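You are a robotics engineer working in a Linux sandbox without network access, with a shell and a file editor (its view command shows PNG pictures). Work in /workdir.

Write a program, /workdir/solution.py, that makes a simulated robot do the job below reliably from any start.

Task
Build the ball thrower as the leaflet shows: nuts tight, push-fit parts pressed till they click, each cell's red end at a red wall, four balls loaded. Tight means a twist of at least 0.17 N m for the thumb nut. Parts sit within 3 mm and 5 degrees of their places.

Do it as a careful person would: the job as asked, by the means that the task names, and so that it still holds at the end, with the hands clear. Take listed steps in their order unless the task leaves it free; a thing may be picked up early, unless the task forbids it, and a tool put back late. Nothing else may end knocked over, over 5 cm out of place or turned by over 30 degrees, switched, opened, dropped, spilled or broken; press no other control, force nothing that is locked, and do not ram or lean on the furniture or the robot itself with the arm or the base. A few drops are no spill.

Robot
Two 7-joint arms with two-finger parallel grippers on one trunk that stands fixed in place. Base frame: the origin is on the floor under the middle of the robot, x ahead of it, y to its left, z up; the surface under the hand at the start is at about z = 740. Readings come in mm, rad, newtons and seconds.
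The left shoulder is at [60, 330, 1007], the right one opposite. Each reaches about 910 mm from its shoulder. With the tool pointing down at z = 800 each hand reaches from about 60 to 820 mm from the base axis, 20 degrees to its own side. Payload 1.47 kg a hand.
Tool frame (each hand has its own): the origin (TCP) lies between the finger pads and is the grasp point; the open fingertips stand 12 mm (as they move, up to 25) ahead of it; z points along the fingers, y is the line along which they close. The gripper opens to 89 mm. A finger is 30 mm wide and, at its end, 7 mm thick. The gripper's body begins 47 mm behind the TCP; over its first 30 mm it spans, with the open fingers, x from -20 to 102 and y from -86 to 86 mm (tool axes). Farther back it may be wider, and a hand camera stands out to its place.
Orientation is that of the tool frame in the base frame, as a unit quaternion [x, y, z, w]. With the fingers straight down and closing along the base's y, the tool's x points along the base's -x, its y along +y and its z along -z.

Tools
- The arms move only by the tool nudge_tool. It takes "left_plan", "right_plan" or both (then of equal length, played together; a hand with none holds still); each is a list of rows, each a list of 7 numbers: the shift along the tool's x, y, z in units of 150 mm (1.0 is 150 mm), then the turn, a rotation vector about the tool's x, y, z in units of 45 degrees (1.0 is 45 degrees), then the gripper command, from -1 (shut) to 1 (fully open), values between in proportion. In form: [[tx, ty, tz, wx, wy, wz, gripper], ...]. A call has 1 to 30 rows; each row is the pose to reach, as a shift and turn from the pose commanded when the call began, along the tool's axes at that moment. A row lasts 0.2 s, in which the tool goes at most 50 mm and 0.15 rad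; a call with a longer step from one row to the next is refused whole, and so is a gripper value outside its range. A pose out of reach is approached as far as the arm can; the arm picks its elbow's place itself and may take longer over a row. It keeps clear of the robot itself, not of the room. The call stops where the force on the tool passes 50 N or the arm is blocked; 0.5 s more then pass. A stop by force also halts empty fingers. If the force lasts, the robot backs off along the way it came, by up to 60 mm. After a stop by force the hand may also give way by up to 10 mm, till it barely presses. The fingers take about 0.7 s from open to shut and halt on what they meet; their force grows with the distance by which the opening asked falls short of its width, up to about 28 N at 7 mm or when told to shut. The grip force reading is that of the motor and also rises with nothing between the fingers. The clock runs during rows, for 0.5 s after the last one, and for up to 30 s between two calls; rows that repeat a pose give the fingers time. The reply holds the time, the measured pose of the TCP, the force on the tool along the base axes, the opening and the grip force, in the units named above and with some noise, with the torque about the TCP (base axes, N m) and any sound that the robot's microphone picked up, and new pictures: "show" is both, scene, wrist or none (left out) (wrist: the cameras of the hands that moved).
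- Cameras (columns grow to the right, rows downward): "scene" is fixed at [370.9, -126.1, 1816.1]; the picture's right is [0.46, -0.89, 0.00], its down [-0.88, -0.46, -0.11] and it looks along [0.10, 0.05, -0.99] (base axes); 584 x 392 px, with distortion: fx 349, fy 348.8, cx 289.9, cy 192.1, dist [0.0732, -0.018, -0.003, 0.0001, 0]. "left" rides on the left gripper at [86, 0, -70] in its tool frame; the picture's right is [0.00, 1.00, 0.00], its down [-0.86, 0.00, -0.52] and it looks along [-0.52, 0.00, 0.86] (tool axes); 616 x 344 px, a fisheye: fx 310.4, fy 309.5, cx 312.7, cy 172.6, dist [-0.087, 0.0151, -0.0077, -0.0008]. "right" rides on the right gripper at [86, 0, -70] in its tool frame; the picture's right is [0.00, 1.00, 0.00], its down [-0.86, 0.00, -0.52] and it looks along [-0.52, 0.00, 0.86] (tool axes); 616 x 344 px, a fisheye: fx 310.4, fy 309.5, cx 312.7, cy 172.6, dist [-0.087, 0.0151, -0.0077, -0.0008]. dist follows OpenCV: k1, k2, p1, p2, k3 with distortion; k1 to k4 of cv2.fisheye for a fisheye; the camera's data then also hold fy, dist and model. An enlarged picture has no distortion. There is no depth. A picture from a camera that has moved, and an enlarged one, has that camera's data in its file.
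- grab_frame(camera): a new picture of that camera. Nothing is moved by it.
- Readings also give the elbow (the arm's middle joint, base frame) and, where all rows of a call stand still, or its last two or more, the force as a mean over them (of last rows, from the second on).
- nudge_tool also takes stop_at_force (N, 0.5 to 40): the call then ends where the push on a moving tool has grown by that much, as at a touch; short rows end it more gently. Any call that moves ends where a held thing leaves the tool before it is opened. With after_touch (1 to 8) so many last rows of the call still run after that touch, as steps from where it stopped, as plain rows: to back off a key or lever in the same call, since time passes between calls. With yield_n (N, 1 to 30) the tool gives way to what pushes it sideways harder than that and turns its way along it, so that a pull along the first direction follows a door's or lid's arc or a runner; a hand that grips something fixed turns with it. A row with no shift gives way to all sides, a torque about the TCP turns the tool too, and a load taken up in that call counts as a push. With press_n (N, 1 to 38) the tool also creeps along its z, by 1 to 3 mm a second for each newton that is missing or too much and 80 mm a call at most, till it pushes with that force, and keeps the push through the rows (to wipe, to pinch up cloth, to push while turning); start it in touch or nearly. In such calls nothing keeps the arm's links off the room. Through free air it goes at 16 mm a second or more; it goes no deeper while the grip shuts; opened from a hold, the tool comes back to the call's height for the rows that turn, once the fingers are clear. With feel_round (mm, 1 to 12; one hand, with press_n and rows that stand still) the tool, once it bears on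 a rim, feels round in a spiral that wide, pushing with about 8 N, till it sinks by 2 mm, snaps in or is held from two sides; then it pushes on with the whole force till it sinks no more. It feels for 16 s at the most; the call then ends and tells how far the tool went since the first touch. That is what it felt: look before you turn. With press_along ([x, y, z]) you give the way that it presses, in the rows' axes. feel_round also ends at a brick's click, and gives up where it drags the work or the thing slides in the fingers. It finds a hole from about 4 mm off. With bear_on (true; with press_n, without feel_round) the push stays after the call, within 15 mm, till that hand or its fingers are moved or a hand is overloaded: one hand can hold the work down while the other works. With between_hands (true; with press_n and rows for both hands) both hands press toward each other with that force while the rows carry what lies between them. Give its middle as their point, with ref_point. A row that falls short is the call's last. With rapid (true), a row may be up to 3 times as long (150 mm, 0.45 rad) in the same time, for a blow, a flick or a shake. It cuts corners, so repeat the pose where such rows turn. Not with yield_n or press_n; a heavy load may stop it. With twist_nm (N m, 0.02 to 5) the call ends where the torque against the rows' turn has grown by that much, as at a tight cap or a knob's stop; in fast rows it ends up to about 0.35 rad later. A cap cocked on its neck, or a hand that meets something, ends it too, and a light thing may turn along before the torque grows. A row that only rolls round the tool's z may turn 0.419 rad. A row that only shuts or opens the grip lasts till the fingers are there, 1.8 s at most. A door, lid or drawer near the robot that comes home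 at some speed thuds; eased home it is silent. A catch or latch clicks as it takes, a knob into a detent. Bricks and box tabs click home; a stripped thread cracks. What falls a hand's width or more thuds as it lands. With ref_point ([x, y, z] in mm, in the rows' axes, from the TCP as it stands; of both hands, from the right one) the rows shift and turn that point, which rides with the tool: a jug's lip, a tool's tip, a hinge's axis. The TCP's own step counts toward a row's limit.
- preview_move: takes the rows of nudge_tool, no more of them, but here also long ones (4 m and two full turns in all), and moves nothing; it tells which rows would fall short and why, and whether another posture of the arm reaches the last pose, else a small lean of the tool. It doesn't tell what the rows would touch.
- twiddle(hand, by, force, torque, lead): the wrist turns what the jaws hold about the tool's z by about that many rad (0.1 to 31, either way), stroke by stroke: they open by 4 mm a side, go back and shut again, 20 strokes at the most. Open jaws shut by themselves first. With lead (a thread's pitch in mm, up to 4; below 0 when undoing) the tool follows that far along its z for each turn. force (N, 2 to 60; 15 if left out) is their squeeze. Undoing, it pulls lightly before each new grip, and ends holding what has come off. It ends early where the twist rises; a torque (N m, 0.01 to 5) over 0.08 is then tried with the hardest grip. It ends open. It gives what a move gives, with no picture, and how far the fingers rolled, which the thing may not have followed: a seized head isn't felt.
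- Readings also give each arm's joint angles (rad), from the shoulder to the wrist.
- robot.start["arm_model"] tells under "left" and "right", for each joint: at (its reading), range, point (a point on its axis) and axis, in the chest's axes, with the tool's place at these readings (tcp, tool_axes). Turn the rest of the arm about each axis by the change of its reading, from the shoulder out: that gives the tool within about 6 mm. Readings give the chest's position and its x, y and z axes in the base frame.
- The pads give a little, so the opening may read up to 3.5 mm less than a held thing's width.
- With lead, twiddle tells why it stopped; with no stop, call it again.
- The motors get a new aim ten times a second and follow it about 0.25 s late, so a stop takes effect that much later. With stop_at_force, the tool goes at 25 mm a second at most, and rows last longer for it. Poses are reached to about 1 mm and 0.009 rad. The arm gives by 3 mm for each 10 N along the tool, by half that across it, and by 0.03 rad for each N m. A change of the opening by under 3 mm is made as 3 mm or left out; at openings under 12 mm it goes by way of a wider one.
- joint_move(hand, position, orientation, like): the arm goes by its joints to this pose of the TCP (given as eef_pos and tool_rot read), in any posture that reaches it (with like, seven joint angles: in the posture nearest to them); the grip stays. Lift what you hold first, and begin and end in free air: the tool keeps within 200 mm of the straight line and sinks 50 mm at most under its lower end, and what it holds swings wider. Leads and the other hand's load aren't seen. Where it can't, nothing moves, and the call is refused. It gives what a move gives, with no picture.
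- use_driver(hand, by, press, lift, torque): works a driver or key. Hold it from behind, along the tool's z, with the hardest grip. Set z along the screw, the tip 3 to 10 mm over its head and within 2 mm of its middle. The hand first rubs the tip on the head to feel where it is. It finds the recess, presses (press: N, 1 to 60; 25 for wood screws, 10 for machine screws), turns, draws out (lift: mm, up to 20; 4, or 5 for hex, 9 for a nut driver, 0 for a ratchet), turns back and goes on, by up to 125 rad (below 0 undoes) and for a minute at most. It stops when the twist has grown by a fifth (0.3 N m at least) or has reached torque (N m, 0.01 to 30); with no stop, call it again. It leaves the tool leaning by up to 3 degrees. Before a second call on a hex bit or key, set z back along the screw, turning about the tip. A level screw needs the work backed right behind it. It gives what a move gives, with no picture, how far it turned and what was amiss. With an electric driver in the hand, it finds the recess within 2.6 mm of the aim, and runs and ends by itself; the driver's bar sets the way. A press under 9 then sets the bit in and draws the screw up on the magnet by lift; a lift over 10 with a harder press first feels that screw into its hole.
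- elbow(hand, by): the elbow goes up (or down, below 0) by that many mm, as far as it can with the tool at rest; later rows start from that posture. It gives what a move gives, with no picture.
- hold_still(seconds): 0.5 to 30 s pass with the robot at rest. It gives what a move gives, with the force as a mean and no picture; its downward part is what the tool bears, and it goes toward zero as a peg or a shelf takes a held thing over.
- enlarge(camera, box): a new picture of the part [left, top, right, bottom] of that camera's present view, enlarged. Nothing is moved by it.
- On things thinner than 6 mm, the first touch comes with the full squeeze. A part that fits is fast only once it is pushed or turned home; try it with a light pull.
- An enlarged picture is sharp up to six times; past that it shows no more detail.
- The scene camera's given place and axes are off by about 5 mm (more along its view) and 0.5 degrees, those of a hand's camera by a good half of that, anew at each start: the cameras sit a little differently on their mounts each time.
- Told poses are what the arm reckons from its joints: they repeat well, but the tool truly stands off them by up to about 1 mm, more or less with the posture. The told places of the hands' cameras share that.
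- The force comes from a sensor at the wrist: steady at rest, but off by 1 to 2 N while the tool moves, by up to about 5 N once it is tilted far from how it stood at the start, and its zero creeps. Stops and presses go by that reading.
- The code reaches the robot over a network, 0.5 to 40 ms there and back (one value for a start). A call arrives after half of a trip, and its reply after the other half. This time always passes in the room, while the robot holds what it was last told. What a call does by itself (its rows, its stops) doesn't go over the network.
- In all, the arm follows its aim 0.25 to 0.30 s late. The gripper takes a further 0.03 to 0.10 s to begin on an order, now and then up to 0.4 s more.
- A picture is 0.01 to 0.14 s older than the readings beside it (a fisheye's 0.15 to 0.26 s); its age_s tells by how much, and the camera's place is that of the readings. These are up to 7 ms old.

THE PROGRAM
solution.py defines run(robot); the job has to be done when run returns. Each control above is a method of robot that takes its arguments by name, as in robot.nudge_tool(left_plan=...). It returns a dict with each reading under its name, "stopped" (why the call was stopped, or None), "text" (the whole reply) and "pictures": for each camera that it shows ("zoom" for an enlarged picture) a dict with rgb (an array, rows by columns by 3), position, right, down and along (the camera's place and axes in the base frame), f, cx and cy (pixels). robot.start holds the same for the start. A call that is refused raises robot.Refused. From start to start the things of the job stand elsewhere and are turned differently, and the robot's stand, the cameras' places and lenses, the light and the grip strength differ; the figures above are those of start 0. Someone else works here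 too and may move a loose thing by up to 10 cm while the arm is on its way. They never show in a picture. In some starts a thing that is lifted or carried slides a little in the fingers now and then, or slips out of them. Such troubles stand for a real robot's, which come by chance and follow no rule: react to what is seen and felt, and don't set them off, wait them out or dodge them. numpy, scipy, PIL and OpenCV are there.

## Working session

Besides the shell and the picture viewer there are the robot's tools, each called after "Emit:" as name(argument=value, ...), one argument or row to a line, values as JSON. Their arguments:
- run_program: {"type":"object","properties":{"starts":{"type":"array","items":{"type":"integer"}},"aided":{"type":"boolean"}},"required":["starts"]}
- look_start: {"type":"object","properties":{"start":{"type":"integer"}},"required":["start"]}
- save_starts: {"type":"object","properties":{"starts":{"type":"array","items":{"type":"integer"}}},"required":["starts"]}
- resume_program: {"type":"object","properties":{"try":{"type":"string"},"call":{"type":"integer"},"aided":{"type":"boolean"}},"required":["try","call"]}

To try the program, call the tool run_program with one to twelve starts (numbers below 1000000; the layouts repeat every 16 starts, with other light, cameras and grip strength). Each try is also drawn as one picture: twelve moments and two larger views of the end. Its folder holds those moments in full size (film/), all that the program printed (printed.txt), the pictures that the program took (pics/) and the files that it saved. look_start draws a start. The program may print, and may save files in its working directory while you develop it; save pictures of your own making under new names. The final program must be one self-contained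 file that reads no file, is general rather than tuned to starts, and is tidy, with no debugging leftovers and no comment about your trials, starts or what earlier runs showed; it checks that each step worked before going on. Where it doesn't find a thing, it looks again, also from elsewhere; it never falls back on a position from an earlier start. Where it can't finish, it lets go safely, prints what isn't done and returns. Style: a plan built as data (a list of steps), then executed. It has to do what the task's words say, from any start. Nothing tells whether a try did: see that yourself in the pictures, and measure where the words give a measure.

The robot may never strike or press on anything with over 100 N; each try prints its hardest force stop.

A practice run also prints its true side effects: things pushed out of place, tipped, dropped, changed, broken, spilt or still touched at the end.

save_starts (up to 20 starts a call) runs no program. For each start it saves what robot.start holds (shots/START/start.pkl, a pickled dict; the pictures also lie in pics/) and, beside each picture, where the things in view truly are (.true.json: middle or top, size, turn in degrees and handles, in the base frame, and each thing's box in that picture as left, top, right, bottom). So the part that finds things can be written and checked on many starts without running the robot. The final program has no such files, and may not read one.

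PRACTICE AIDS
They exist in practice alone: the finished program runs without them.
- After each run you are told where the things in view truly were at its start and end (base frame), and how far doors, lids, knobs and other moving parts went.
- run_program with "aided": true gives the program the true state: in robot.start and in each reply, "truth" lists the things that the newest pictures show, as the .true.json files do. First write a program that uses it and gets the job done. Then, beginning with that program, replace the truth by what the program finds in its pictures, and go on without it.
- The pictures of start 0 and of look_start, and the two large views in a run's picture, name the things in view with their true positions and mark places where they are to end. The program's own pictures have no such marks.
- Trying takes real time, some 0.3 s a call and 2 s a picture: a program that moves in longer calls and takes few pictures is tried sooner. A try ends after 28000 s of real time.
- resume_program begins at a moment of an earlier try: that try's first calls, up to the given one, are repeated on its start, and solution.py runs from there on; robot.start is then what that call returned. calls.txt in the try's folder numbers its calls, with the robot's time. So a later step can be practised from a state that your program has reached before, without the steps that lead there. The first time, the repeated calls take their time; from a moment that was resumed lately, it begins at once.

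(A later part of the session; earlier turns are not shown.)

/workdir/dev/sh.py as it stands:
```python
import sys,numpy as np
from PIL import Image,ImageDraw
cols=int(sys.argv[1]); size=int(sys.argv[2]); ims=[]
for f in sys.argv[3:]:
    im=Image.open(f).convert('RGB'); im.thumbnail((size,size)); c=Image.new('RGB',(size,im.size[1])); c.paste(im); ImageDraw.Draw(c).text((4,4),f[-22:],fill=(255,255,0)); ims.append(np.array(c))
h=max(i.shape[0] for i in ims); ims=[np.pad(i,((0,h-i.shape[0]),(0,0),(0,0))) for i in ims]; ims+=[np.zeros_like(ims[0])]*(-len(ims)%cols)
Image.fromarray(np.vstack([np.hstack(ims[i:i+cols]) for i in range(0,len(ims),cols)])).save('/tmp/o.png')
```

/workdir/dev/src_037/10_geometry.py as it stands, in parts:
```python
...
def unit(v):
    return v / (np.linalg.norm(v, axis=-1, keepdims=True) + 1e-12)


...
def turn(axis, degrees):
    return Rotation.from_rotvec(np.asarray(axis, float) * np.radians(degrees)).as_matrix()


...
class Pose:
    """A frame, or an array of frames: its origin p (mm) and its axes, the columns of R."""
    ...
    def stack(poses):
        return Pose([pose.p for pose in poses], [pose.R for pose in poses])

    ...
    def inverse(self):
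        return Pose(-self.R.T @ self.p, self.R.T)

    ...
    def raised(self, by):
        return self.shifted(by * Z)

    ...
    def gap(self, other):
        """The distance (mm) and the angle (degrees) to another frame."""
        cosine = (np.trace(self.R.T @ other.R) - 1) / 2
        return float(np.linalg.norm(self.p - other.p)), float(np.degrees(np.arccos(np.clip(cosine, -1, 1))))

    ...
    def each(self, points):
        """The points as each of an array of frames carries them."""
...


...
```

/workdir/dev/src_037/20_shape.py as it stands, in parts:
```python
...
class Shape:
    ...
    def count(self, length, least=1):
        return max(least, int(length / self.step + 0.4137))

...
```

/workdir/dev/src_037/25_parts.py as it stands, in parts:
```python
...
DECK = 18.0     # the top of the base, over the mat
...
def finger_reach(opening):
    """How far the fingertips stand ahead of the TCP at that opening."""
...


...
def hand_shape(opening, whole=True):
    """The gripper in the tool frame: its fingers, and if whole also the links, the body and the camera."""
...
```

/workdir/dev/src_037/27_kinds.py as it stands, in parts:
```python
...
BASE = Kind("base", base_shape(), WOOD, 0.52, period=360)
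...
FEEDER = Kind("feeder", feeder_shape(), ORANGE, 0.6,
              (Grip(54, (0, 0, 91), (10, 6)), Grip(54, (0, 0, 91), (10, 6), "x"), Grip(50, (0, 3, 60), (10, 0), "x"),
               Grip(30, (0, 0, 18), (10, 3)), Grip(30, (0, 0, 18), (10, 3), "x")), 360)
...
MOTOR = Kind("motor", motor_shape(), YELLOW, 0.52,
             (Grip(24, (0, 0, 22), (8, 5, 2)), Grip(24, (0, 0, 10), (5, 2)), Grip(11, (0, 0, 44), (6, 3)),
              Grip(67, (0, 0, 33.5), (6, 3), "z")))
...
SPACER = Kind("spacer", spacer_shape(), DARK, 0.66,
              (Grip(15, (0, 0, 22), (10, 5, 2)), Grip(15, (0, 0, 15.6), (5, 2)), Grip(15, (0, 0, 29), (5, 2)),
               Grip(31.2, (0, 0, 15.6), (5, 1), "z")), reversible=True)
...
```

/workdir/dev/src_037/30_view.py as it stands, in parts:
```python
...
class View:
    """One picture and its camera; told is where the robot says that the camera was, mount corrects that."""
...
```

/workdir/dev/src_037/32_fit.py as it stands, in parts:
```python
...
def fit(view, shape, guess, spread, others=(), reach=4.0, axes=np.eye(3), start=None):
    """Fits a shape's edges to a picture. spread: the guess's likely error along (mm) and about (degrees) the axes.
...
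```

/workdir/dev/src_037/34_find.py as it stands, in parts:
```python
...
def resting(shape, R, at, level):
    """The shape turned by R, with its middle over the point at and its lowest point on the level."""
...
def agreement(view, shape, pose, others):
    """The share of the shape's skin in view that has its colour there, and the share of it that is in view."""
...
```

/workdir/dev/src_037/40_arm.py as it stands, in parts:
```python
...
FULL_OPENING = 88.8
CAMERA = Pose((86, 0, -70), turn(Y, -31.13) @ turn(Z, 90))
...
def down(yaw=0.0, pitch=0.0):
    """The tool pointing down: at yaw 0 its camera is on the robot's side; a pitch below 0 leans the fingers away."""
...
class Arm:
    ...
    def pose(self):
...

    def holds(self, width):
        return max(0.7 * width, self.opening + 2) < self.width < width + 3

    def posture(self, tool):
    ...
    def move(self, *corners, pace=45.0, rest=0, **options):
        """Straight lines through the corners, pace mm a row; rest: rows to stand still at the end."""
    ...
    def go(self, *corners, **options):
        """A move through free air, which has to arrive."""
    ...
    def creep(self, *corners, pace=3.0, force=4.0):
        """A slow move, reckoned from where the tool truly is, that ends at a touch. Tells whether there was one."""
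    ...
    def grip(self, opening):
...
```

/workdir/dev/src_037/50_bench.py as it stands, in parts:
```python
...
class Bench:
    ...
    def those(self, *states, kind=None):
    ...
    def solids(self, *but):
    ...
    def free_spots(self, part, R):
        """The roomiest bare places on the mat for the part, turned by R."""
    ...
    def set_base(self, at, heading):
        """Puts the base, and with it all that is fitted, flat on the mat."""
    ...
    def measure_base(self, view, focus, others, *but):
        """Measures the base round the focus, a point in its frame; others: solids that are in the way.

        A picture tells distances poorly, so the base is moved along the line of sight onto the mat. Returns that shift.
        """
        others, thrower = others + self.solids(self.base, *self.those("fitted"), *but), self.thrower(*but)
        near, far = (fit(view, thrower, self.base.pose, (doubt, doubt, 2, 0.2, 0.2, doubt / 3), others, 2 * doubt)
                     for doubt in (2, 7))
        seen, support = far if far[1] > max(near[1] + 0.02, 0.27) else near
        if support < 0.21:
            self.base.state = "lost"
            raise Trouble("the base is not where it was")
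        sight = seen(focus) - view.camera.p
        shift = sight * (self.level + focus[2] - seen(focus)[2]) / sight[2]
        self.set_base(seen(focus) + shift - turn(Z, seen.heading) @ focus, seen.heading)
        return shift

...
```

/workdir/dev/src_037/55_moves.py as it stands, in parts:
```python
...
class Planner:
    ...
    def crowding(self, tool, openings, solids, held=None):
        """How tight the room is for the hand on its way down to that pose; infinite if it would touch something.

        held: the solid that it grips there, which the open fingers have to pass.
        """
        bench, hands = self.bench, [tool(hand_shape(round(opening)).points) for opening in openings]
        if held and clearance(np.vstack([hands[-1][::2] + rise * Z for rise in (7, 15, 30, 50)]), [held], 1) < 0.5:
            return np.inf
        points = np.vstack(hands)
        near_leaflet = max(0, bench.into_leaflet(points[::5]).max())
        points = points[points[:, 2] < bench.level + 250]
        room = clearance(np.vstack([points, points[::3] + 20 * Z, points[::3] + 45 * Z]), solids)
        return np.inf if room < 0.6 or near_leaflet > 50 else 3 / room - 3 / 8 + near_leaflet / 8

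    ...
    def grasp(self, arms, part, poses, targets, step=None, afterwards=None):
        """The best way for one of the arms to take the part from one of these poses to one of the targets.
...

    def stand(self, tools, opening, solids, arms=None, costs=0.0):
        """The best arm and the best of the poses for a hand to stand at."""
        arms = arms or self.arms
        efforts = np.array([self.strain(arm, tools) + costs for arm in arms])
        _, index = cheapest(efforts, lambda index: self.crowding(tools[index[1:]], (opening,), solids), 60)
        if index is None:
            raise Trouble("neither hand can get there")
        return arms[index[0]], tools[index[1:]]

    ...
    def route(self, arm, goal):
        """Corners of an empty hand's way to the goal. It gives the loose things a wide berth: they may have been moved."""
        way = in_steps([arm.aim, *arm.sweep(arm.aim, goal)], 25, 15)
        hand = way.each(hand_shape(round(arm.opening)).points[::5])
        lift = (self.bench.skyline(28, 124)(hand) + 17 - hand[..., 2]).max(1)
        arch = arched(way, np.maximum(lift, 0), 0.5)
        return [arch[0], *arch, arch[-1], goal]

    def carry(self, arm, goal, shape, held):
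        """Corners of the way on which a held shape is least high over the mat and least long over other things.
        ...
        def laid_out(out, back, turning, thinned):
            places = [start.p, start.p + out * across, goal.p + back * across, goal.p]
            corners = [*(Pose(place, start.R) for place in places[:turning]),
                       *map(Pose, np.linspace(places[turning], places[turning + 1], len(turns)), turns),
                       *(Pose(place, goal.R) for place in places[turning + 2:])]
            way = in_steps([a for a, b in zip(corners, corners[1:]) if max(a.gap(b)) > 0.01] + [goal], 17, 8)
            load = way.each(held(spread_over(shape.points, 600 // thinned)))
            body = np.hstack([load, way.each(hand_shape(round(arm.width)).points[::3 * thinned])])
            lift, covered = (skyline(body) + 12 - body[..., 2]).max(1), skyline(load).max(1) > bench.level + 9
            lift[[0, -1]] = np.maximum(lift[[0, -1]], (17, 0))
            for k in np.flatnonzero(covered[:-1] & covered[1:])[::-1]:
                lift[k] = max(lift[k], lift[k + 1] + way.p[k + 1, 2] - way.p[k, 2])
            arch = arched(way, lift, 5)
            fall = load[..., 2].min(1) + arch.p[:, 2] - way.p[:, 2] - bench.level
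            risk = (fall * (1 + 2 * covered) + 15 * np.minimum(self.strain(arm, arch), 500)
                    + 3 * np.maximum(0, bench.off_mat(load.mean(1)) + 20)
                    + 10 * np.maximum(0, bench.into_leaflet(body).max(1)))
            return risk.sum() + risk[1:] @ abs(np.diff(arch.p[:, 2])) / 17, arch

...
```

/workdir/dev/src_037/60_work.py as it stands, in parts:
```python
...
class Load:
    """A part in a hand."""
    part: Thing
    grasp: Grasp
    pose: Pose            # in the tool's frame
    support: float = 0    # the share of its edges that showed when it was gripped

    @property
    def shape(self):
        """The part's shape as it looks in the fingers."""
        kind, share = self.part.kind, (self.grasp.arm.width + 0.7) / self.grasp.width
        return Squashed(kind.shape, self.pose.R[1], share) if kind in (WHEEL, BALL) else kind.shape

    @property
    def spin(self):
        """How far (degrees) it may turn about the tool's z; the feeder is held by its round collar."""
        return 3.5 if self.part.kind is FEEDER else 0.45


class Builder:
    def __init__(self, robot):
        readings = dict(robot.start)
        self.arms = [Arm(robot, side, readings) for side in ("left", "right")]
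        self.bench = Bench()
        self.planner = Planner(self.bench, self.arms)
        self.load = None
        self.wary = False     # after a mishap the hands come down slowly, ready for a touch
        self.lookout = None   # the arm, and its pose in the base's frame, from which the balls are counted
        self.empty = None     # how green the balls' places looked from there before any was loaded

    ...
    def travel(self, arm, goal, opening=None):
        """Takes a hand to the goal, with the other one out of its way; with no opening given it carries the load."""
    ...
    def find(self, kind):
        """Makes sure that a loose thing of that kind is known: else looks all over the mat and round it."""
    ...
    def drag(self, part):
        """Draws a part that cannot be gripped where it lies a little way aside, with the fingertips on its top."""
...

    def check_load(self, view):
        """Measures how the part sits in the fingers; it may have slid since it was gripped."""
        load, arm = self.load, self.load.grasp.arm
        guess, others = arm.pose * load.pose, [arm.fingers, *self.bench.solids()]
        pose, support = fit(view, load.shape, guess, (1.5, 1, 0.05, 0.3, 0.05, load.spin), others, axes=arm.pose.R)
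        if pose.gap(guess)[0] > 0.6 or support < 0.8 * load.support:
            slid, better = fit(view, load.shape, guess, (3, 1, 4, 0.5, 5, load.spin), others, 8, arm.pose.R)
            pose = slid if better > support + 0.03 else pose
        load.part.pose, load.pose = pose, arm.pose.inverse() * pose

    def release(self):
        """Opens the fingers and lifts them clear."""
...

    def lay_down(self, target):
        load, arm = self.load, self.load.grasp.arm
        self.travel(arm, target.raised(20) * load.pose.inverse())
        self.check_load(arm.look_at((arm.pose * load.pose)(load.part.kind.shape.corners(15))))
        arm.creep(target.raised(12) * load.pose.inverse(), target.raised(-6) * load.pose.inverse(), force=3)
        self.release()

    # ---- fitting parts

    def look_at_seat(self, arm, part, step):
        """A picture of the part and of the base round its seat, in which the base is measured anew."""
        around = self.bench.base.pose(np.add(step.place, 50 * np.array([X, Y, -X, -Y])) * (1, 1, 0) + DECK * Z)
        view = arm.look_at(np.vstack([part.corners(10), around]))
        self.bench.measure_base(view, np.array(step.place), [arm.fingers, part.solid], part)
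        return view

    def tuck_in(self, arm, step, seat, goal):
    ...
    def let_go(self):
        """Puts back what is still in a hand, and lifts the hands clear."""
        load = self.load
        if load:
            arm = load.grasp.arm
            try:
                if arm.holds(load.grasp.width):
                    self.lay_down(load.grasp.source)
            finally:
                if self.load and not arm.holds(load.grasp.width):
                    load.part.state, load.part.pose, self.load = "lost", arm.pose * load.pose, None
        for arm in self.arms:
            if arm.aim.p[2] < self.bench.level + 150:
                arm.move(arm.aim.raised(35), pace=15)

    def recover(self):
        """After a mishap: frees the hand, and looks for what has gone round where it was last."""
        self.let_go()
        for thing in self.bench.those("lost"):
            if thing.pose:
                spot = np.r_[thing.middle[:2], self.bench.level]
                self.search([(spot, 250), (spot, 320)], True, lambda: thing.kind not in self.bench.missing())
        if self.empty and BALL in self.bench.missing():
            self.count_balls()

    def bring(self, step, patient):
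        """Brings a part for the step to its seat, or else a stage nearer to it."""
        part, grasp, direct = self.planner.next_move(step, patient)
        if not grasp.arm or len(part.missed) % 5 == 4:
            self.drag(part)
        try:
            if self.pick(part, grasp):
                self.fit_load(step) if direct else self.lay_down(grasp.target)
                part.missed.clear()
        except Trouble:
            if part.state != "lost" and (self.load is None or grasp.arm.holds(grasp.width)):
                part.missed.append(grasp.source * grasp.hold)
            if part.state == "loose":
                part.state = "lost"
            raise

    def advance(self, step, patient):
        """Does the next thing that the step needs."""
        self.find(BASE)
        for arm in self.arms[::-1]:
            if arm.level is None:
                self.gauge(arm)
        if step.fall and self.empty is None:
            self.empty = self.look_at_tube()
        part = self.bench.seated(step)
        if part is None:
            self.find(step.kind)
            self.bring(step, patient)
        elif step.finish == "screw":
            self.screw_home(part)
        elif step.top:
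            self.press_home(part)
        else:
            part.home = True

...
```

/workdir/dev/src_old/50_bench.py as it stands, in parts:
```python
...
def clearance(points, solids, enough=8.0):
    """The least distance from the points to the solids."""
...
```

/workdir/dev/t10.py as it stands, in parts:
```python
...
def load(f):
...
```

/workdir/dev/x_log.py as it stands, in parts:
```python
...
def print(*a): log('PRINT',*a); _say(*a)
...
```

View /tmp/o.png

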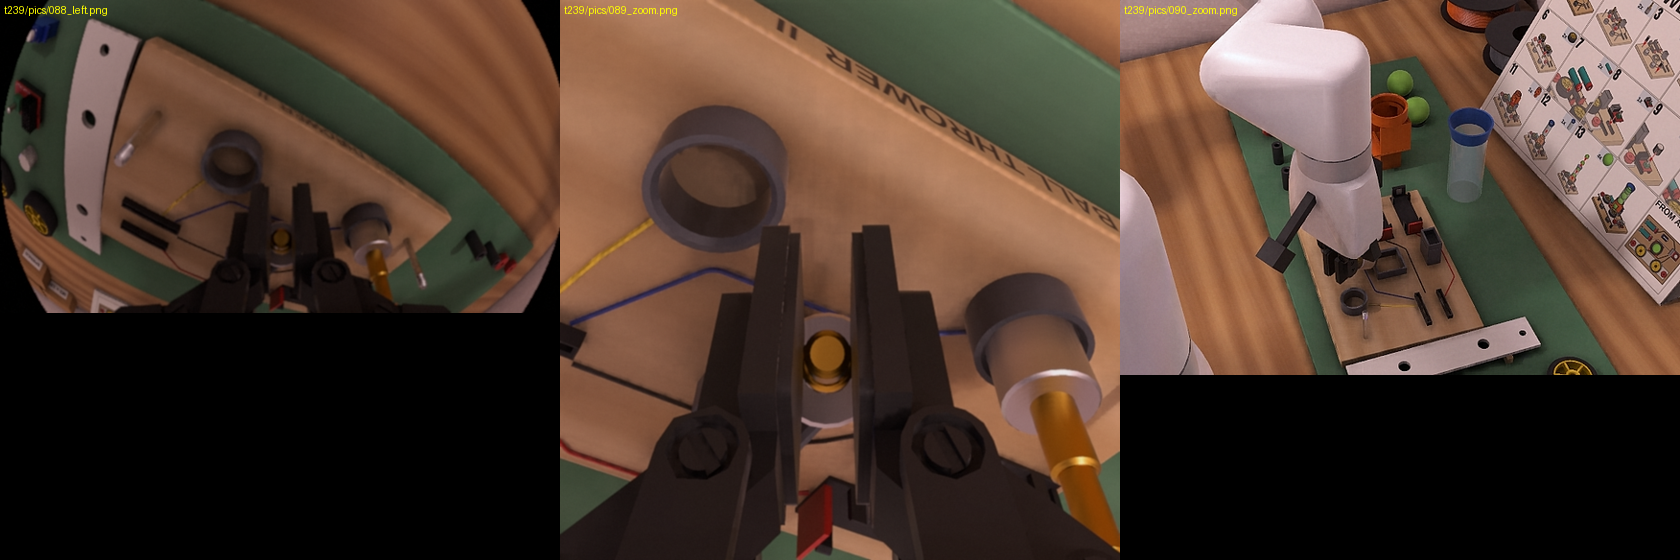

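```bash
cd /workdir; cat > solution.py <<'E'
def run(robot):
    print(robot.start["text"])
    robot.enlarge(camera="scene", box=[120, 0, 460, 300])
    for k in range(3):
        r = robot.elbow(hand="left", by=80)
        print("\n".join(l for l in r["text"].splitlines() if not l.startswith(("right", "chest"))))
    robot.enlarge(camera="scene", box=[120, 0, 460, 300])
E
```

```text
(no output)
```

Emit:
resume_program(
  try="038_start239",
  call=145,
)

```text
start 239: the program ran to its end; ended at 268 s after 5 calls; force stops 0; side effects: mk spacer1 is still touched; mk spacer1 does not stay where it was left; picture: runs/040_start239/film.png
truly, at the start (base frame, mm): thrower base middle [538.0, 10.0, 781.0], turned -95.0 degrees; clamp plate middle [557.0, -162.0, 760.0], turned -5.0 degrees; motor middle [558.0, 179.0, 781.0], turned -95.0 degrees; spacer middle [494.0, 185.0, 764.0], turned -95.0 degrees; motor middle [564.0, 239.0, 781.0], turned -95.0 degrees; spacer middle [499.0, 240.0, 764.0], turned -95.0 degrees; practice ball middle [652.0, 321.0, 768.0], turned -95.0 degrees; practice ball middle [645.0, 252.0, 768.0], turned -95.0 degrees; practice ball middle [721.0, 315.0, 768.0], turned -95.0 degrees; practice ball middle [715.0, 245.0, 768.0], turned -95.0 degrees; thumb nut middle [510.0, 304.0, 755.0], turned -95.0 degrees; flywheel middle [670.0, -248.0, 759.0], turned -95.0 degrees; lithium cell middle [453.0, -313.0, 757.0], turned -95.0 degrees; thumb nut middle [515.0, 364.0, 755.0], turned -95.0 degrees; flywheel middle [662.0, -337.0, 759.0], turned -95.0 degrees; lithium cell middle [508.0, -318.0, 757.0], turned -95.0 degrees
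truly, at the end (base frame, mm): thrower base middle [538.0, 11.0, 781.0], turned -95.0 degrees; clamp plate middle [557.0, -162.0, 760.0], turned -5.0 degrees; motor middle [492.0, 62.0, 799.0], turned -118.0 degrees; spacer middle [509.0, 85.0, 782.0], turned -119.0 degrees; motor middle [480.0, 311.0, 781.0], turned -119.0 degrees; spacer middle [572.0, -352.0, 778.0], turned -53.0 degrees; practice ball middle [652.0, 321.0, 768.0], turned -95.0 degrees; practice ball middle [645.0, 252.0, 768.0], turned -95.0 degrees; practice ball middle [722.0, 315.0, 768.0], turned -95.0 degrees; practice ball middle [715.0, 245.0, 768.0], turned -95.0 degrees; thumb nut middle [510.0, 304.0, 755.0], turned -95.0 degrees; flywheel middle [670.0, -248.0, 759.0], turned -95.0 degrees; lithium cell middle [453.0, -313.0, 757.0], turned -95.0 degrees; thumb nut middle [515.0, 364.0, 755.0], turned -95.0 degrees; flywheel middle [662.0, -337.0, 759.0], turned -95.0 degrees; lithium cell middle [508.0, -318.0, 757.0], turned -95.0 degrees
time_s: 264.0
left_eef_pos: [567.8, -329.6, 802.9]
left_tool_rot: [0.688, -0.526, 0.396, 0.304]
left_wrist_force: [-1.3, -0.5, -0.3]
left_mean force: [-1.36, -0.58, -0.24]
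left_moment: [0.0, -0.11, 0.16]
left_grip_width: 14.0
left_grasp_force: 28.0
left_joint angles: [0.435, 1.361, 0.833, 1.152, 0.031, -0.037, -1.016]
left_elbow: [309.8, 171.1, 1033.9]
right_eef_pos: [250.1, -355.3, 1007.4]
right_tool_rot: [0.384, 0.923, -0.001, 0.001]
right_wrist_force: [0.0, -0.5, 0.4]
right_mean force: [0.02, -0.46, 0.51]
right_moment: [0.07, -0.01, 0.01]
right_grip_width: 32.0
right_grasp_force: 0.1
right_joint angles: [-0.101, -1.063, -0.016, 2.688, -0.017, 1.517, -2.461]
right_elbow: [-169.2, -308.1, 1195.1]
left joints allow a turn about the tool's z of: [2.793, -4.887]
chest position: [-0.0, 0.2, 1007.0]
chest axes: [[1.0, 0.0, 0.0], [0.0, 1.0, 0.0], [0.0, 0.0, 1.0]]
time_s: 266.0
left_eef_pos: [567.4, -329.5, 803.2]
left_tool_rot: [0.687, -0.527, 0.396, 0.305]
left_wrist_force: [-1.6, -0.7, -0.4]
left_moment: [0.0, -0.14, 0.19]
left_grip_width: 14.0
left_grasp_force: 28.3
left_joint angles: [0.791, 1.18, 0.223, 0.997, 1.466, 0.257, -1.868]
left_elbow: [256.0, 115.1, 1071.0]
left hand out of reach, approached as far as the arm can: row 1
time_s: 266.8
left_eef_pos: [567.7, -329.2, 802.8]
left_tool_rot: [0.688, -0.527, 0.396, 0.305]
left_wrist_force: [-1.5, -0.7, -0.4]
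left_moment: [0.0, -0.14, 0.19]
left_grip_width: 14.0
left_grasp_force: 27.8
left_joint angles: [0.789, 1.18, 0.225, 0.995, 1.464, 0.257, -1.868]
left_elbow: [255.9, 116.1, 1070.9]
left hand out of reach, approached as far as the arm can: row 1
time_s: 267.6
left_eef_pos: [567.7, -329.2, 802.8]
left_tool_rot: [0.688, -0.527, 0.396, 0.305]
left_wrist_force: [-1.5, -0.5, -0.3]
left_moment: [0.0, -0.14, 0.19]
left_grip_width: 14.0
left_grasp_force: 27.5
left_joint angles: [0.789, 1.18, 0.225, 0.995, 1.464, 0.257, -1.868]
left_elbow: [255.9, 116.1, 1070.9]
left hand out of reach, approached as far as the arm can: row 1
```

```bash
cd /workdir; cp dev/solution_037.py solution.py; grep -n "def hand_shape" -B8 -A32 src/25_parts.py; python3 dev/sh.py 2 760 $(ls runs/040_start239/pics/*.png | tail -2); python3 - <<'E'
import pickle,numpy as np
np.set_printoptions(precision=2,suppress=True)
s=pickle.load(open('/workdir/shots/0/start.pkl','rb'))
for k,v in s['arm_model']['left'].items(): print(k,np.array(v))
E
```

```text
102-
103-
104-def finger_reach(opening):
105-    """How far the fingertips stand ahead of the TCP at that opening."""
106-    return np.sqrt(55 ** 2 - (opening / 2 - 8.9) ** 2) - 30
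107-
108-
109-@functools.lru_cache(maxsize=None)
110:def hand_shape(opening, whole=True):
111-    """The gripper in the tool frame: its fingers, and if whole also the links, the body and the camera."""
112-    s, tip, half = Shape(3 if whole else 1.2), finger_reach(opening), opening / 2
113-    knee = 86 - 0.36 * (89 - opening)
114-    for side in (-1, 1):
115-        def piece(width, y0, y1, z0, z1):
116-            s.box(-width, width, *sorted((side * y0, side * y1)), z0, z1, DARK, "")
117-
118-        piece(15.6, half + 0.1, half + 6.5, tip - 37, tip - 0.6)
119-        piece(8, half + 6.5, half + 13.5, tip - 37, tip - 8)
120-        piece(13, half + 3, half + 18, tip - 60, tip - 37)
121-        if whole:
122-            piece(10, half + 18, half + 27, tip - 70, tip - 47)
123-            piece(10, half + 27, half + 37, tip - 75, tip - 55)
124-            piece(8, 40, knee, tip - 90, tip - 62)
125-        s.line((-15, side * half, tip - 33), (-15, side * half, tip - 3))
126-        s.line((-13, side * half, tip - 0.6), (13, side * half, tip - 0.6))
127-        for y in (1.85, 6.6):
128-            s.line((16.45, side * (half + y), tip - 35), (16.45, side * (half + y), tip - 4))
129-        s.line((15.3, side * (half + 2), tip - 0.45), (15.3, side * (half + 6.4), tip - 0.45))
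130-    if whole:
131-        s.step = 6
132-        s.box(-21, 31, -51, 51, -80, -45, WHITE, "").box(-55, 38, -51, 51, -160, -78, WHITE, "")
133-        s.box(73, 111, -16, 16, -100, -61, DARK, "").box(38, 80, -7, 7, -125, -88, DARK, "")
134-    return s.done()
135-
136-
at [ 1.07 -0.45 -0.4   2.1  -0.17  1.46 -2.42]
range [[-3.05  3.05]
 [-2.02  2.06]
 [-3.05  3.05]
 [-0.05  3.16]
 [-3.05  3.05]
 [-1.66  3.11]
 [-3.05  3.05]]
point [[ 60.  330.    0. ]
 [ 60.  330.    0. ]
 [ -0.4 440.7 264.5]
 [ 38.4 412.2 285.3]
 [308.3 190.9 323.6]
 [308.3 190.9 323.6]
 [365.2 140.7 226.5]]
axis [[ 0.    0.   -1.  ]
 [ 0.88  0.48  0.  ]
 [ 0.21 -0.38 -0.9 ]
 [ 0.64  0.75 -0.17]
 [-0.74  0.66  0.11]
 [ 0.66  0.75  0.  ]
 [ 0.   -0.    1.  ]]
slides [False False False False False False False]
tcp [365.2 140.9  76.7]
tool_axes [[-1.  0.  0.]
 [ 0.  1.  0.]
 [-0.  0. -1.]]
```

View /tmp/o.png

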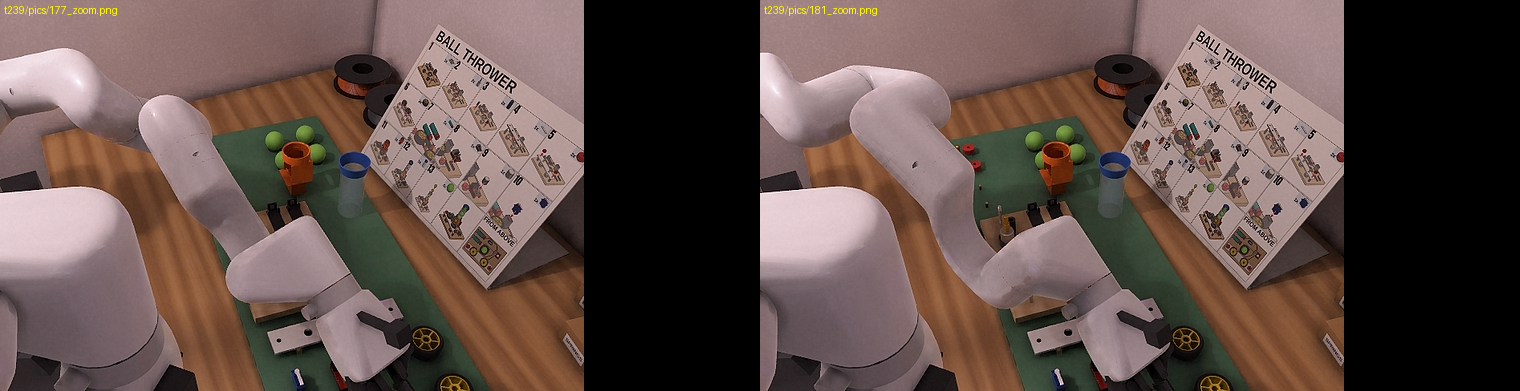

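```bash
cd /workdir; export OMP_NUM_THREADS=1; python3 - <<'E'
import re,glob,numpy as np
rows=[]
for f in glob.glob('/workdir/runs/03[125]*/log.txt'):
    k=None
    for l in open(f):
        m=re.match(r'=== (\d+)',l)
        if m: k=int(m[1])
        m=re.match(r' +#(\d+) base \[([^\]]*)\] camera dz (\S+) sup (\S+) (\S+)',l)
        if m: rows.append((k,max(float(m[4]),float(m[5])),f.split('/')[-2],int(m[1]),m[2]))
for k in range(20):
    s=sorted(r[1] for r in rows if r[0]==k)
    if s: print(k,len(s),'min',s[:5],'median',np.median(s))
E
cat > dev/t40.py <<'E'
exec(open('/workdir/dev/t21.py').read())
def cal(f):
    v=View(load(f)); tool=v.told*CAMERA.inverse()
    seen,s=fit(v,hand_shape(FULL_OPENING,False),tool,(3,3,3,.3,.3,.3),reach=9,axes=tool.R); return Pose((tool.p-seen.p)@v.told.R)
run='/workdir/runs/038_start239/pics/'; m=cal(run+'095_right')
old=Pose((538,10,748),turn(Z,-95)); new=Pose((547,-17,748),turn(Z,-97))
for n,w in ((107,24),(116,32)):
    v=View(load(run+f'{n}_zoom'),m); tool=v.told*CAMERA.inverse(); others=[(hand_shape(w,False),tool),(MOTOR.shape,old*Pose((47.5,-50,DECK+(21 if n==107 else 0))))]
    for name,b in (('old',old),('new',new)):
        for d in (2,7):
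            p,s=fit(v,BASE.shape,b,(d,d,2,.2,.2,d/3),others,2*d); print(n,name,d,f'{s:.2f}',p.p-b.p,p.heading-b.heading,agreement(v,BASE.shape,p,others))
E
python3 dev/t40.py; grep -n "def base_shape" -A32 src/25_parts.py
```

```text
0 84 min [0.35, 0.36, 0.37, 0.37, 0.37] median 0.42
1 28 min [0.34, 0.34, 0.36, 0.37, 0.37] median 0.42
2 24 min [0.43, 0.46, 0.49, 0.5, 0.5] median 0.56
3 24 min [0.34, 0.34, 0.35, 0.37, 0.4] median 0.555
4 24 min [0.42, 0.45, 0.47, 0.47, 0.48] median 0.525
5 128 min [0.4, 0.41, 0.42, 0.42, 0.42] median 0.46
6 129 min [0.35, 0.37, 0.38, 0.38, 0.39] median 0.49
7 24 min [0.36, 0.36, 0.37, 0.4, 0.4] median 0.46
8 24 min [0.36, 0.41, 0.43, 0.45, 0.45] median 0.52
9 26 min [0.37, 0.43, 0.44, 0.46, 0.46] median 0.5
10 24 min [0.39, 0.4, 0.4, 0.43, 0.44] median 0.525
11 28 min [0.8, 0.81, 0.82, 0.82, 0.82] median 0.875
12 31 min [0.49, 0.49, 0.49, 0.49, 0.49] median 0.51
13 22 min [0.36, 0.38, 0.39, 0.39, 0.4] median 0.42
14 40 min [0.35, 0.36, 0.37, 0.37, 0.37] median 0.42
15 40 min [0.37, 0.37, 0.37, 0.38, 0.38] median 0.445
16 10 min [0.42, 0.43, 0.45, 0.45, 0.47] median 0.475
17 10 min [0.41, 0.42, 0.45, 0.45, 0.46] median 0.46499999999999997
18 10 min [0.43, 0.44, 0.44, 0.45, 0.46] median 0.46499999999999997
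19 10 min [0.4, 0.43, 0.43, 0.44, 0.46] median 0.46
107 old 2 0.11 [ 2.59 -2.02  2.45] -0.1455743149914781 (0.465002376119694, 0.30741394986388687)
107 old 7 0.36 [12.46 -4.14 -1.53] -1.8167721026652117 (0.49486305454637713, 0.31360078192247776)
107 new 2 0.43 [ 0.14  0.38 -0.79] 0.24681680252646743 (0.5755341119320371, 0.3568265887833621)
107 new 7 0.44 [ 0.17  0.36 -0.83] 0.25504275229165785 (0.5764996278559688, 0.3568190696591099)
116 old 2 0.09 [ 0.76 -1.39  0.97] 0.03302399558917557 (0.42814928838094246, 0.3626313760104741)
116 old 7 0.25 [11.35 -1.74  0.03] -1.5719690356976344 (0.4584084877759003, 0.34432133793195197)
116 new 2 0.50 [ 0.3   0.55 -0.79] 0.15591533496511545 (0.5716154247510463, 0.36390003331006776)
116 new 7 0.49 [ 0.27  0.57 -0.75] 0.15744822954212623 (0.572244045947342, 0.3639037315084745)
9:def base_shape():
10-    s = Shape(2.5).box(-119.3, 119.3, -84.5, 84.5, 3, DECK, WOOD, "t")
11-    for side in (-1, 1):
12-        cup = (side * 47.5, -50)
13-        s.lathe([(16, DECK), (16, 29.2)], GREY, cup, bore=12.6).circle(13.7, 29.2, cup).circle(12.6, DECK, cup)
14-        s.lathe([(2.9, DECK), (2.9, 63.9), (2, 65.1)], ANY, (side * 96, -50), rims=(2,))
15-    s.pocket(-18.45, 18.45, -12.45, 24.45, DECK, 26.55, 3.2, GREY).rectangle(-15.25, 15.25, -9.25, 21.25, DECK)
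16-    s.pocket(-14.25, 14.25, 52.5, 70.55, DECK, 51.5, 2.5, GREY).rectangle(-12.7, 12.7, 54, 69, 51.5)
17-    s.box(57.3, 98.7, 48.2, 54.2, DECK, 23.85, DARK).box(54.85, 101.15, 21.8, 27.8, DECK, 23.85, DARK)
18-    for y in (16, 56):
19-        s.box(-114, -42, y - 12, y + 12, DECK, 19.55, DARK, "tb")
20-        s.box(-114.1, -111.2, y - 9, y + 9, 19.55, 36.8, DARK, "ts").box(-44.7, -41.9, y - 9, y + 9, 19.55, 36.8, RED, "ts")
21-        for x, (a, b) in itertools.product((-102, -54), ((-12, -9.6), (9.6, 12))):
22-            s.box(x - 3, x + 3, y + a, y + b, 19.55, 30.8, DARK, "ts")
23-    return s.done()
24-
25-
26-def motor_shape():
27-    s = Shape(1.5).lathe([(12.1, 0), (12.1, 4.8)], DARK).lathe([(12.1, 4.8), (12.1, 30.3), (11.3, 31)], ANY, rims=(1, 2))
28-    s.lathe([(5.5, 31), (5.5, 49.6), (4.2, 50.8)], YELLOW, rims=(0, 1))
29-    return s.lathe([(4, 50.8), (4, 65.8), (2.8, 67)], YELLOW, rims=(1, 2)).done()
30-
31-
32-def spacer_shape():
33-    return Shape(1.2).lathe([(7.5, 0), (7.5, 31.2)], DARK, bore=3.3).circle(4.55, 31.2).circle(4.55, 0).done()
34-
35-
36-def plate_shape():
37-    s = Shape(2.5).box(-109, 109, -21, 21, 0.3, 4.7, WHITE)
38-    for side, z in itertools.product((-1, 1), (0.3, 4.7)):
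39-        s.circle(6.8, z, (side * 47.5, 0)).circle(3.8, z, (side * 96, 0))
40-    return s.done()
41-
```

```bash
cd /workdir; python3 - <<'E'
import re,glob,numpy as np
rows=[]
for f in sorted(glob.glob('/workdir/runs/0[23]*/log.txt')):
    k=None
    for l in open(f):
        m=re.match(r'=== (\d+)',l)
        if m: k=int(m[1])
        m=re.match(r' +#(\d+) base \[([^\]]*)\] camera dz (\S+) sup (\S+) (\S+)',l)
        if m: rows.append((f.split('/')[-2],k,int(m[1]),np.array(m[2].split(),float),float(m[4]),float(m[5])))
print(len(rows))
for r in rows:
    if r[0]>='025' and (np.hypot(*r[3][:2])>5 or max(r[4:])<0.33): print(*r)
E
```

```text
1258
027_start9 5 319 [-2.7   5.05 -0.49] 0.43 0.41
027_start9 7 379 [-1.54 -2.   -0.11] 0.32 0.32
027_start9 7 387 [ 0.18 -0.2   0.42] 0.29 0.29
027_start9 11 613 [-5.18 -8.64  0.13] 0.44 0.8
```

```bash
cd /workdir/runs/038_start239/pics; python3 /workdir/dev/sh.py 6 300 210_right.png 211_zoom.png 221_zoom.png 231_zoom.png 241_zoom.png 251_zoom.png 255_right.png 256_zoom.png 259_zoom.png 263_right.png 264_zoom.png 269_zoom.png 273_zoom.png 280_zoom.png 290_zoom.png 300_zoom.png 305_zoom.png 310_zoom.png 320_zoom.png 325_zoom.png 328_zoom.png 330_zoom.png 363_zoom.png 410_zoom.png
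```

```text
(no output)
```

View /tmp/o.png

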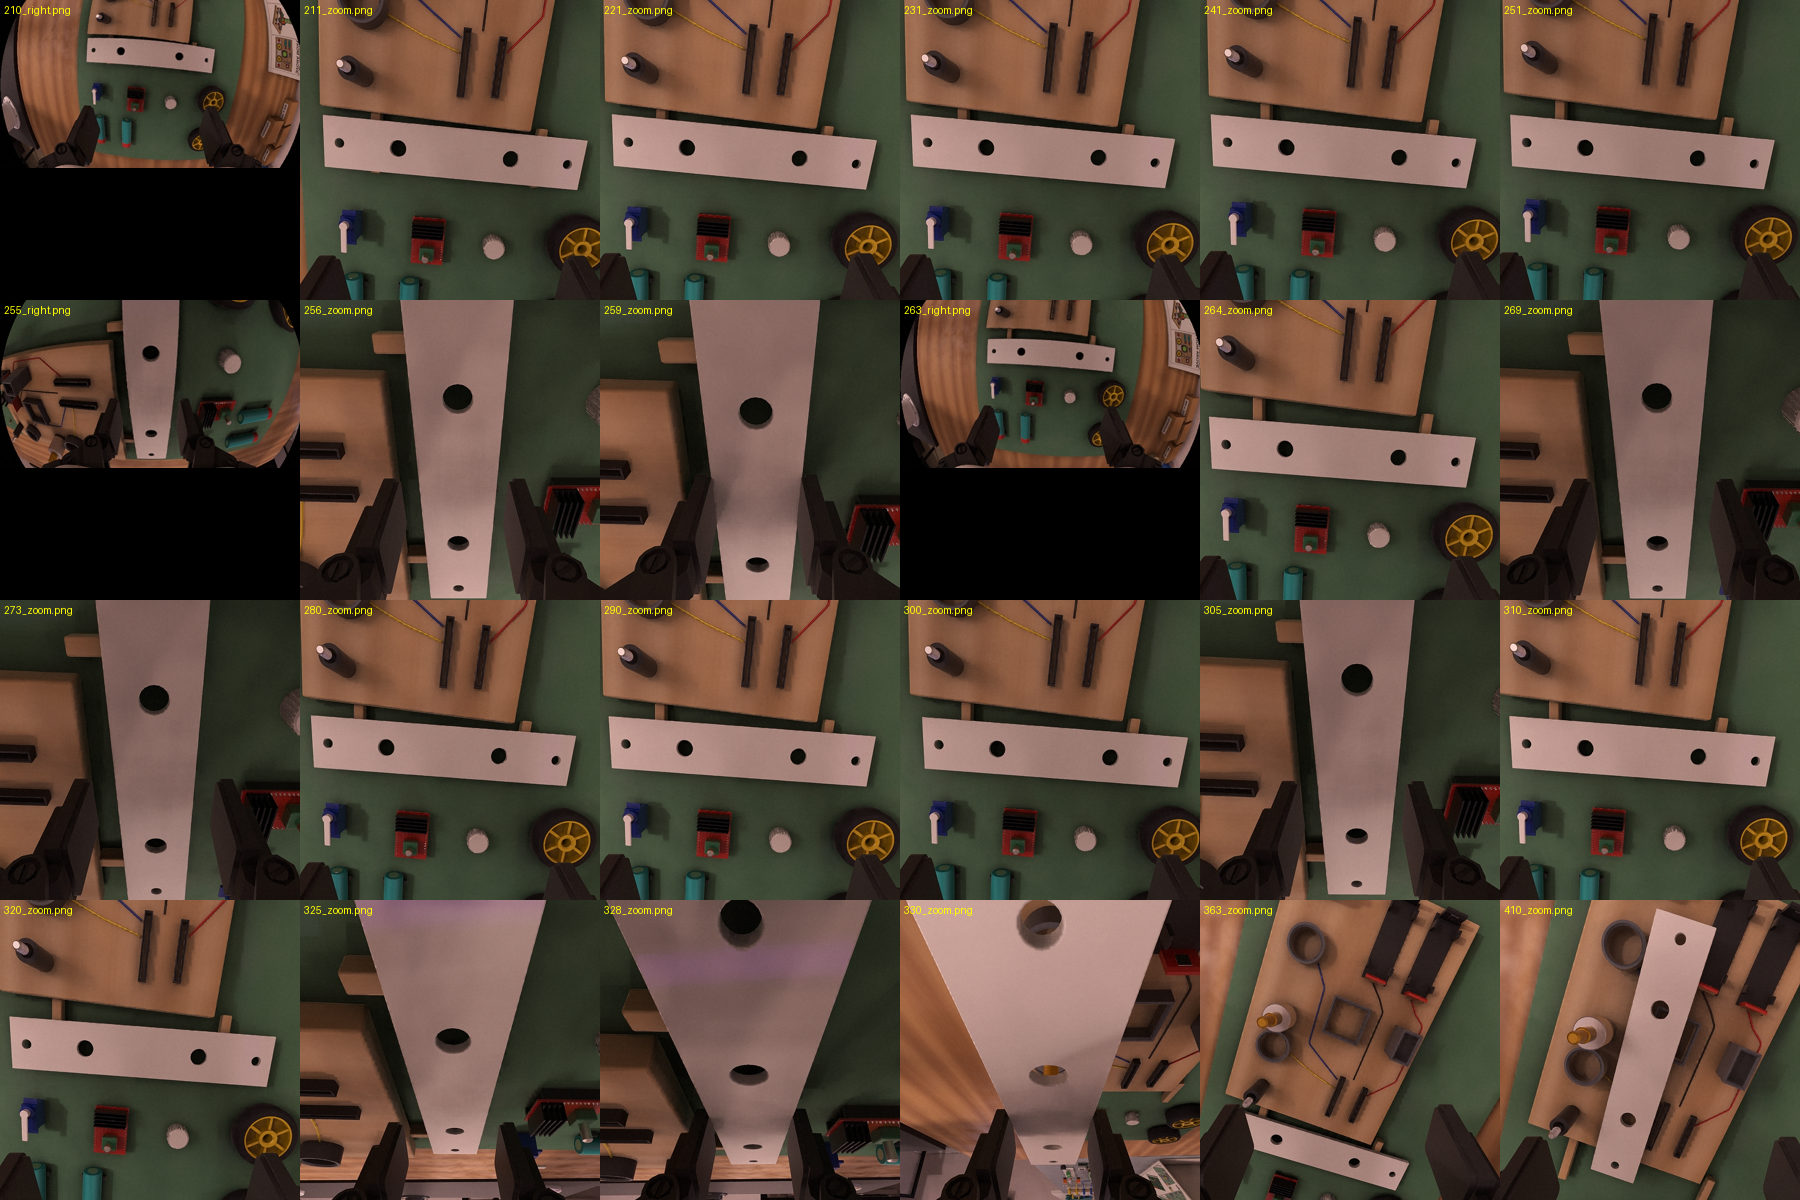

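```bash
cd /workdir && grep -n "def resting" -A8 src/*.py && python3 - <<'E'
def edit(p,*pairs):
    s=open(p).read()
    for old,new in pairs:
        assert s.count(old)==1,old
        s=s.replace(old,new)
    open(p,'w').write(s)

edit('src/50_bench.py',
("        if support < 0.21:\n","        if support < 0.24 + 0.015 * np.linalg.norm((seen.p - self.base.pose.p)[:2]):\n"))

edit('src/40_arm.py',
('''    def holds(self, width):
        return max(0.7 * width, self.opening + 2) < self.width < width + 3
''','''    @property
    def empty(self):
        return self.width < self.opening + 2

    def holds(self, width):
        return not self.empty and 0.7 * width < self.width < width + 3
'''))

edit('src/55_moves.py',
('''@functools.lru_cache(maxsize=None)
def holds(kind, count):''','''def low_wrist(tools):
    """The middle of the arm's wrist at these poses of the tool, should it hang as low as it can."""
    along = tools.R[..., 2]
    return tools.p - 247 * along + 76 * unit(along * along[..., 2:] - Z)


def undersides(way, opening, thinned):
    """Points of the hand, and under the wrist, at each pose of a way."""
    ring = [(0, 0, -55), *(turn(Z, yaw) @ (45, 0, -40) for yaw in range(0, 360, 60))]
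    return np.hstack([way.each(hand_shape(round(opening)).points[::thinned]), low_wrist(way)[:, None] + ring])


@functools.lru_cache(maxsize=None)
def holds(kind, count):'''),
('''        points = np.vstack(hands)
''','''        if clearance(low_wrist(tool)[None], solids, 60) < 60:
            return np.inf
        points = np.vstack(hands)
'''),
("        hand = way.each(hand_shape(round(arm.opening)).points[::5])\n","        hand = undersides(way, arm.opening, 5)\n"),
("np.hstack([load, way.each(hand_shape(round(arm.width)).points[::3 * thinned])])","np.hstack([load, undersides(way, arm.width, 3 * thinned)])"),
('''    def stand(self, tools, opening, solids, arms=None, costs=0.0):''','''    def bare_place(self, part, grasp, held):
        """The tool's pose in which the held part would rest on the bare mat near by, or else where it came from."""
        arm, turns = grasp.arm, ((grasp.arm.aim * held).R, grasp.source.R)
        places = [resting(part.kind.shape, R, spot, self.bench.level) for R in turns for spot in self.bench.free_spots(part, R)]
        tools = Pose.stack([grasp.source, *places]) * held.inverse()
        costs = np.r_[20, np.linalg.norm(tools.p[1:] - arm.aim.p, axis=-1) / 60]
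        return self.stand(tools, grasp.width + 8, self.bench.solids(), [arm], costs)[1]

    def stand(self, tools, opening, solids, arms=None, costs=0.0):'''))

edit('src/60_work.py',
('''        self.load = None
        self.wary''','''        self.load = None
        self.stood = None     # the base's pose when it was first seen
        self.wary'''),
('''    def check_load(self, view):''','''    def slide_base(self, goal):
        """Draws the base over the mat to that pose, by the feeder's socket."""
        base, width = self.bench.base, 37
        point = base.pose((0, 6, DECK + 2)) + finger_reach(width) * Z
        tools = Pose.stack([Pose(point, down(base.pose.heading + yaw)) for yaw in range(0, 360, 90)])
        arm, tool = self.planner.stand(tools, width + 10, self.bench.solids())
        self.travel(arm, tool.raised(25), width + 10)
        if not arm.creep(tool):
            arm.grip(0)
            if arm.holds(width):
                arm.creep(goal * base.pose.inverse() * arm.pose, force=10)
                self.bench.set_base(goal.p, goal.heading)
            arm.grip(width + 10)
        arm.move(arm.aim.raised(35), pace=15, rest=2)
        base.state = "lost"

    def check_load(self, view):'''),
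('''    # ---- fitting parts
''','''    def shed(self):
        """Sets the load down on the bare mat by feel alone: it may hang well below where it was gripped."""
        load, arm = self.load, self.load.grasp.arm
        hanging = arm.aim.inverse() * (arm.aim * load.pose).raised(-35)
        tool = self.planner.bare_place(load.part, load.grasp, load.pose)
        arm.go(*self.planner.carry(arm, tool.raised(50), load.part.kind.shape, hanging), pace=18, rest=2)
        arm.creep(tool.raised(-6), force=3)
        self.release()
        load.part.state = "lost"

    # ---- fitting parts
'''),
('''        """Puts back what is still in a hand, and lifts the hands clear."""
        load = self.load
        if load:
            arm = load.grasp.arm
            try:
                if arm.holds(load.grasp.width):
                    self.lay_down(load.grasp.source)
            finally:
                if self.load and not arm.holds(load.grasp.width):
                    load.part.state, load.part.pose, self.load = "lost", arm.pose * load.pose, None
''','''        """Puts down what is still in a hand, and lifts the hands clear. A spacer would topple off its peg."""
        load = self.load
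        if load:
            arm = load.grasp.arm
            try:
                if arm.holds(load.grasp.width) and load.part.kind is not SPACER:
                    self.lay_down(load.grasp.source)
                elif not arm.empty:
                    self.shed()
            finally:
                if self.load and arm.empty:
                    load.part.state, load.part.pose, self.load = "lost", arm.pose * load.pose, None
                if not self.load:
                    self.bench.base.state = "lost"
'''),
('''        if not grasp.arm or len(part.missed) % 5 == 4:
            self.drag(part)
''','''        if not grasp.arm and self.bench.base.pose.gap(self.stood)[0] > 15 and not self.bench.those("fitted", kind=FEEDER):
            return self.slide_base(self.stood)
        if not grasp.arm or len(part.missed) % 5 == 4:
            self.drag(part)
'''),
('''        self.find(BASE)
        for arm''','''        self.find(BASE)
        self.stood = self.stood or self.bench.base.pose
        for arm'''),
('''        """After a mishap: frees the hand, and looks for what has gone round where it was last."""''',
 '''        """After a mishap: frees the hand, and looks for what has gone or may have been pushed round where it was last."""'''))
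E
sed -n '/def let_go/,/def advance/p' src/60_work.py; cat dev/t29.py
```

```text
src/34_find.py:3:def resting(shape, R, at, level):
src/34_find.py-4-    """The shape turned by R, with its middle over the point at and its lowest point on the level."""
src/34_find.py-5-    lowest = (shape.points @ R[2]).min()
src/34_find.py-6-    return Pose([*(at[:2] - (R @ shape.middle)[:2]), level - lowest], R)
src/34_find.py-7-
src/34_find.py-8-
src/34_find.py-9-@functools.lru_cache(maxsize=None)
src/34_find.py-10-def rests(kind):
src/34_find.py-11-    """The turns in which a part can lie on a flat top, the one that it has in the thrower first."""
    def let_go(self):
        """Puts down what is still in a hand, and lifts the hands clear. A spacer would topple off its peg."""
        load = self.load
        if load:
            arm = load.grasp.arm
            try:
                if arm.holds(load.grasp.width) and load.part.kind is not SPACER:
                    self.lay_down(load.grasp.source)
                elif not arm.empty:
                    self.shed()
            finally:
                if self.load and arm.empty:
                    load.part.state, load.part.pose, self.load = "lost", arm.pose * load.pose, None
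                if not self.load:
                    self.bench.base.state = "lost"
        for arm in self.arms:
            if arm.aim.p[2] < self.bench.level + 150:
                arm.move(arm.aim.raised(35), pace=15)

    def recover(self):
        """After a mishap: frees the hand, and looks for what has gone or may have been pushed round where it was last."""
        self.let_go()
        for thing in self.bench.those("lost"):
            if thing.pose:
                spot = np.r_[thing.middle[:2], self.bench.level]
                self.search([(spot, 250), (spot, 320)], True, lambda: thing.kind not in self.bench.missing())
        if self.empty and BALL in self.bench.missing():
            self.count_balls()

    def bring(self, step, patient):
        """Brings a part for the step to its seat, or else a stage nearer to it."""
        part, grasp, direct = self.planner.next_move(step, patient)
        if not grasp.arm and self.bench.base.pose.gap(self.stood)[0] > 15 and not self.bench.those("fitted", kind=FEEDER):
            return self.slide_base(self.stood)
        if not grasp.arm or len(part.missed) % 5 == 4:
            self.drag(part)
        try:
            if self.pick(part, grasp):
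                self.fit_load(step) if direct else self.lay_down(grasp.target)
                part.missed.clear()
        except Trouble:
            if part.state != "lost" and (self.load is None or grasp.arm.holds(grasp.width)):
                part.missed.append(grasp.source * grasp.hold)
            if part.state == "loose":
                part.state = "lost"
            raise

    def advance(self, step, patient):
exec(open('/workdir/dev/t21.py').read())
class Fake:
    def __init__(s,st): s.start=st
def world(s):
    st=pickle.load(open(f'/workdir/shots/{s}/start.pkl','rb')); b=Builder(Fake(st)); be=b.bench; tr=truth(s); be.level=748.
    be.mat=tr[0][1]*Pose((0,52,0)); be.mat_size=np.array([820.,320]); be.bare=be.off_mat(be.grid)<0
    for x0,x1,y0,y1 in ((140,200,-35,-15),(140,200,85,105),(300,360,-70,15),(-365,-275,-65,-45)):
        q=tr[0][1].inverse()(be.grid); be.bare&=~((q[...,0]>x0)&(q[...,0]<x1)&(q[...,1]>y0)&(q[...,1]<y1))
    for k,p in tr: t=be.those('lost',kind=k)[0]; t.state='loose'; t.pose=p
    return b
def chain(b,step,most=6):
    out=[]; be=b.bench; T=0
    for n in range(most):
        t=time.time(); part,g,direct=b.planner.next_move(step,True); T=max(T,time.time()-t)
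        if not g.arm: out.append('NONE'); return out,False,T
        lean0=angle_between((g.source*g.hold).R[:,2],-Z); part.pose=g.target
        out.append(f"{g.arm.side[0].upper()}{g.cost:.1f}"+(f'/{lean0:.0f},{g.lean:.0f}' if max(g.lean,lean0)>1 else '')+('' if direct else f'>{step.kind.tilt(g.target.R):.0f}@'+','.join(map(str,be.base.pose.inverse()(g.target.p)[:2].round().astype(int)))))
        if direct: part.state,part.step='fitted',step; part.pose=part.kind.nearest(be.base.pose*step.seat,part.pose); return out,True,T
    return out,False,T
if sys.argv[0].endswith('t29.py'):
  for s in map(int,sys.argv[1:]):
    b=world(s); out=[]; T=0
    for step in PLAN:
        o,ok,t=chain(b,step); T=max(T,t); out.append(step.kind.name.split()[-1][:3]+':'+'+'.join(o))
    print(s,*out,f'max {T:.1f}s',flush=True)
```

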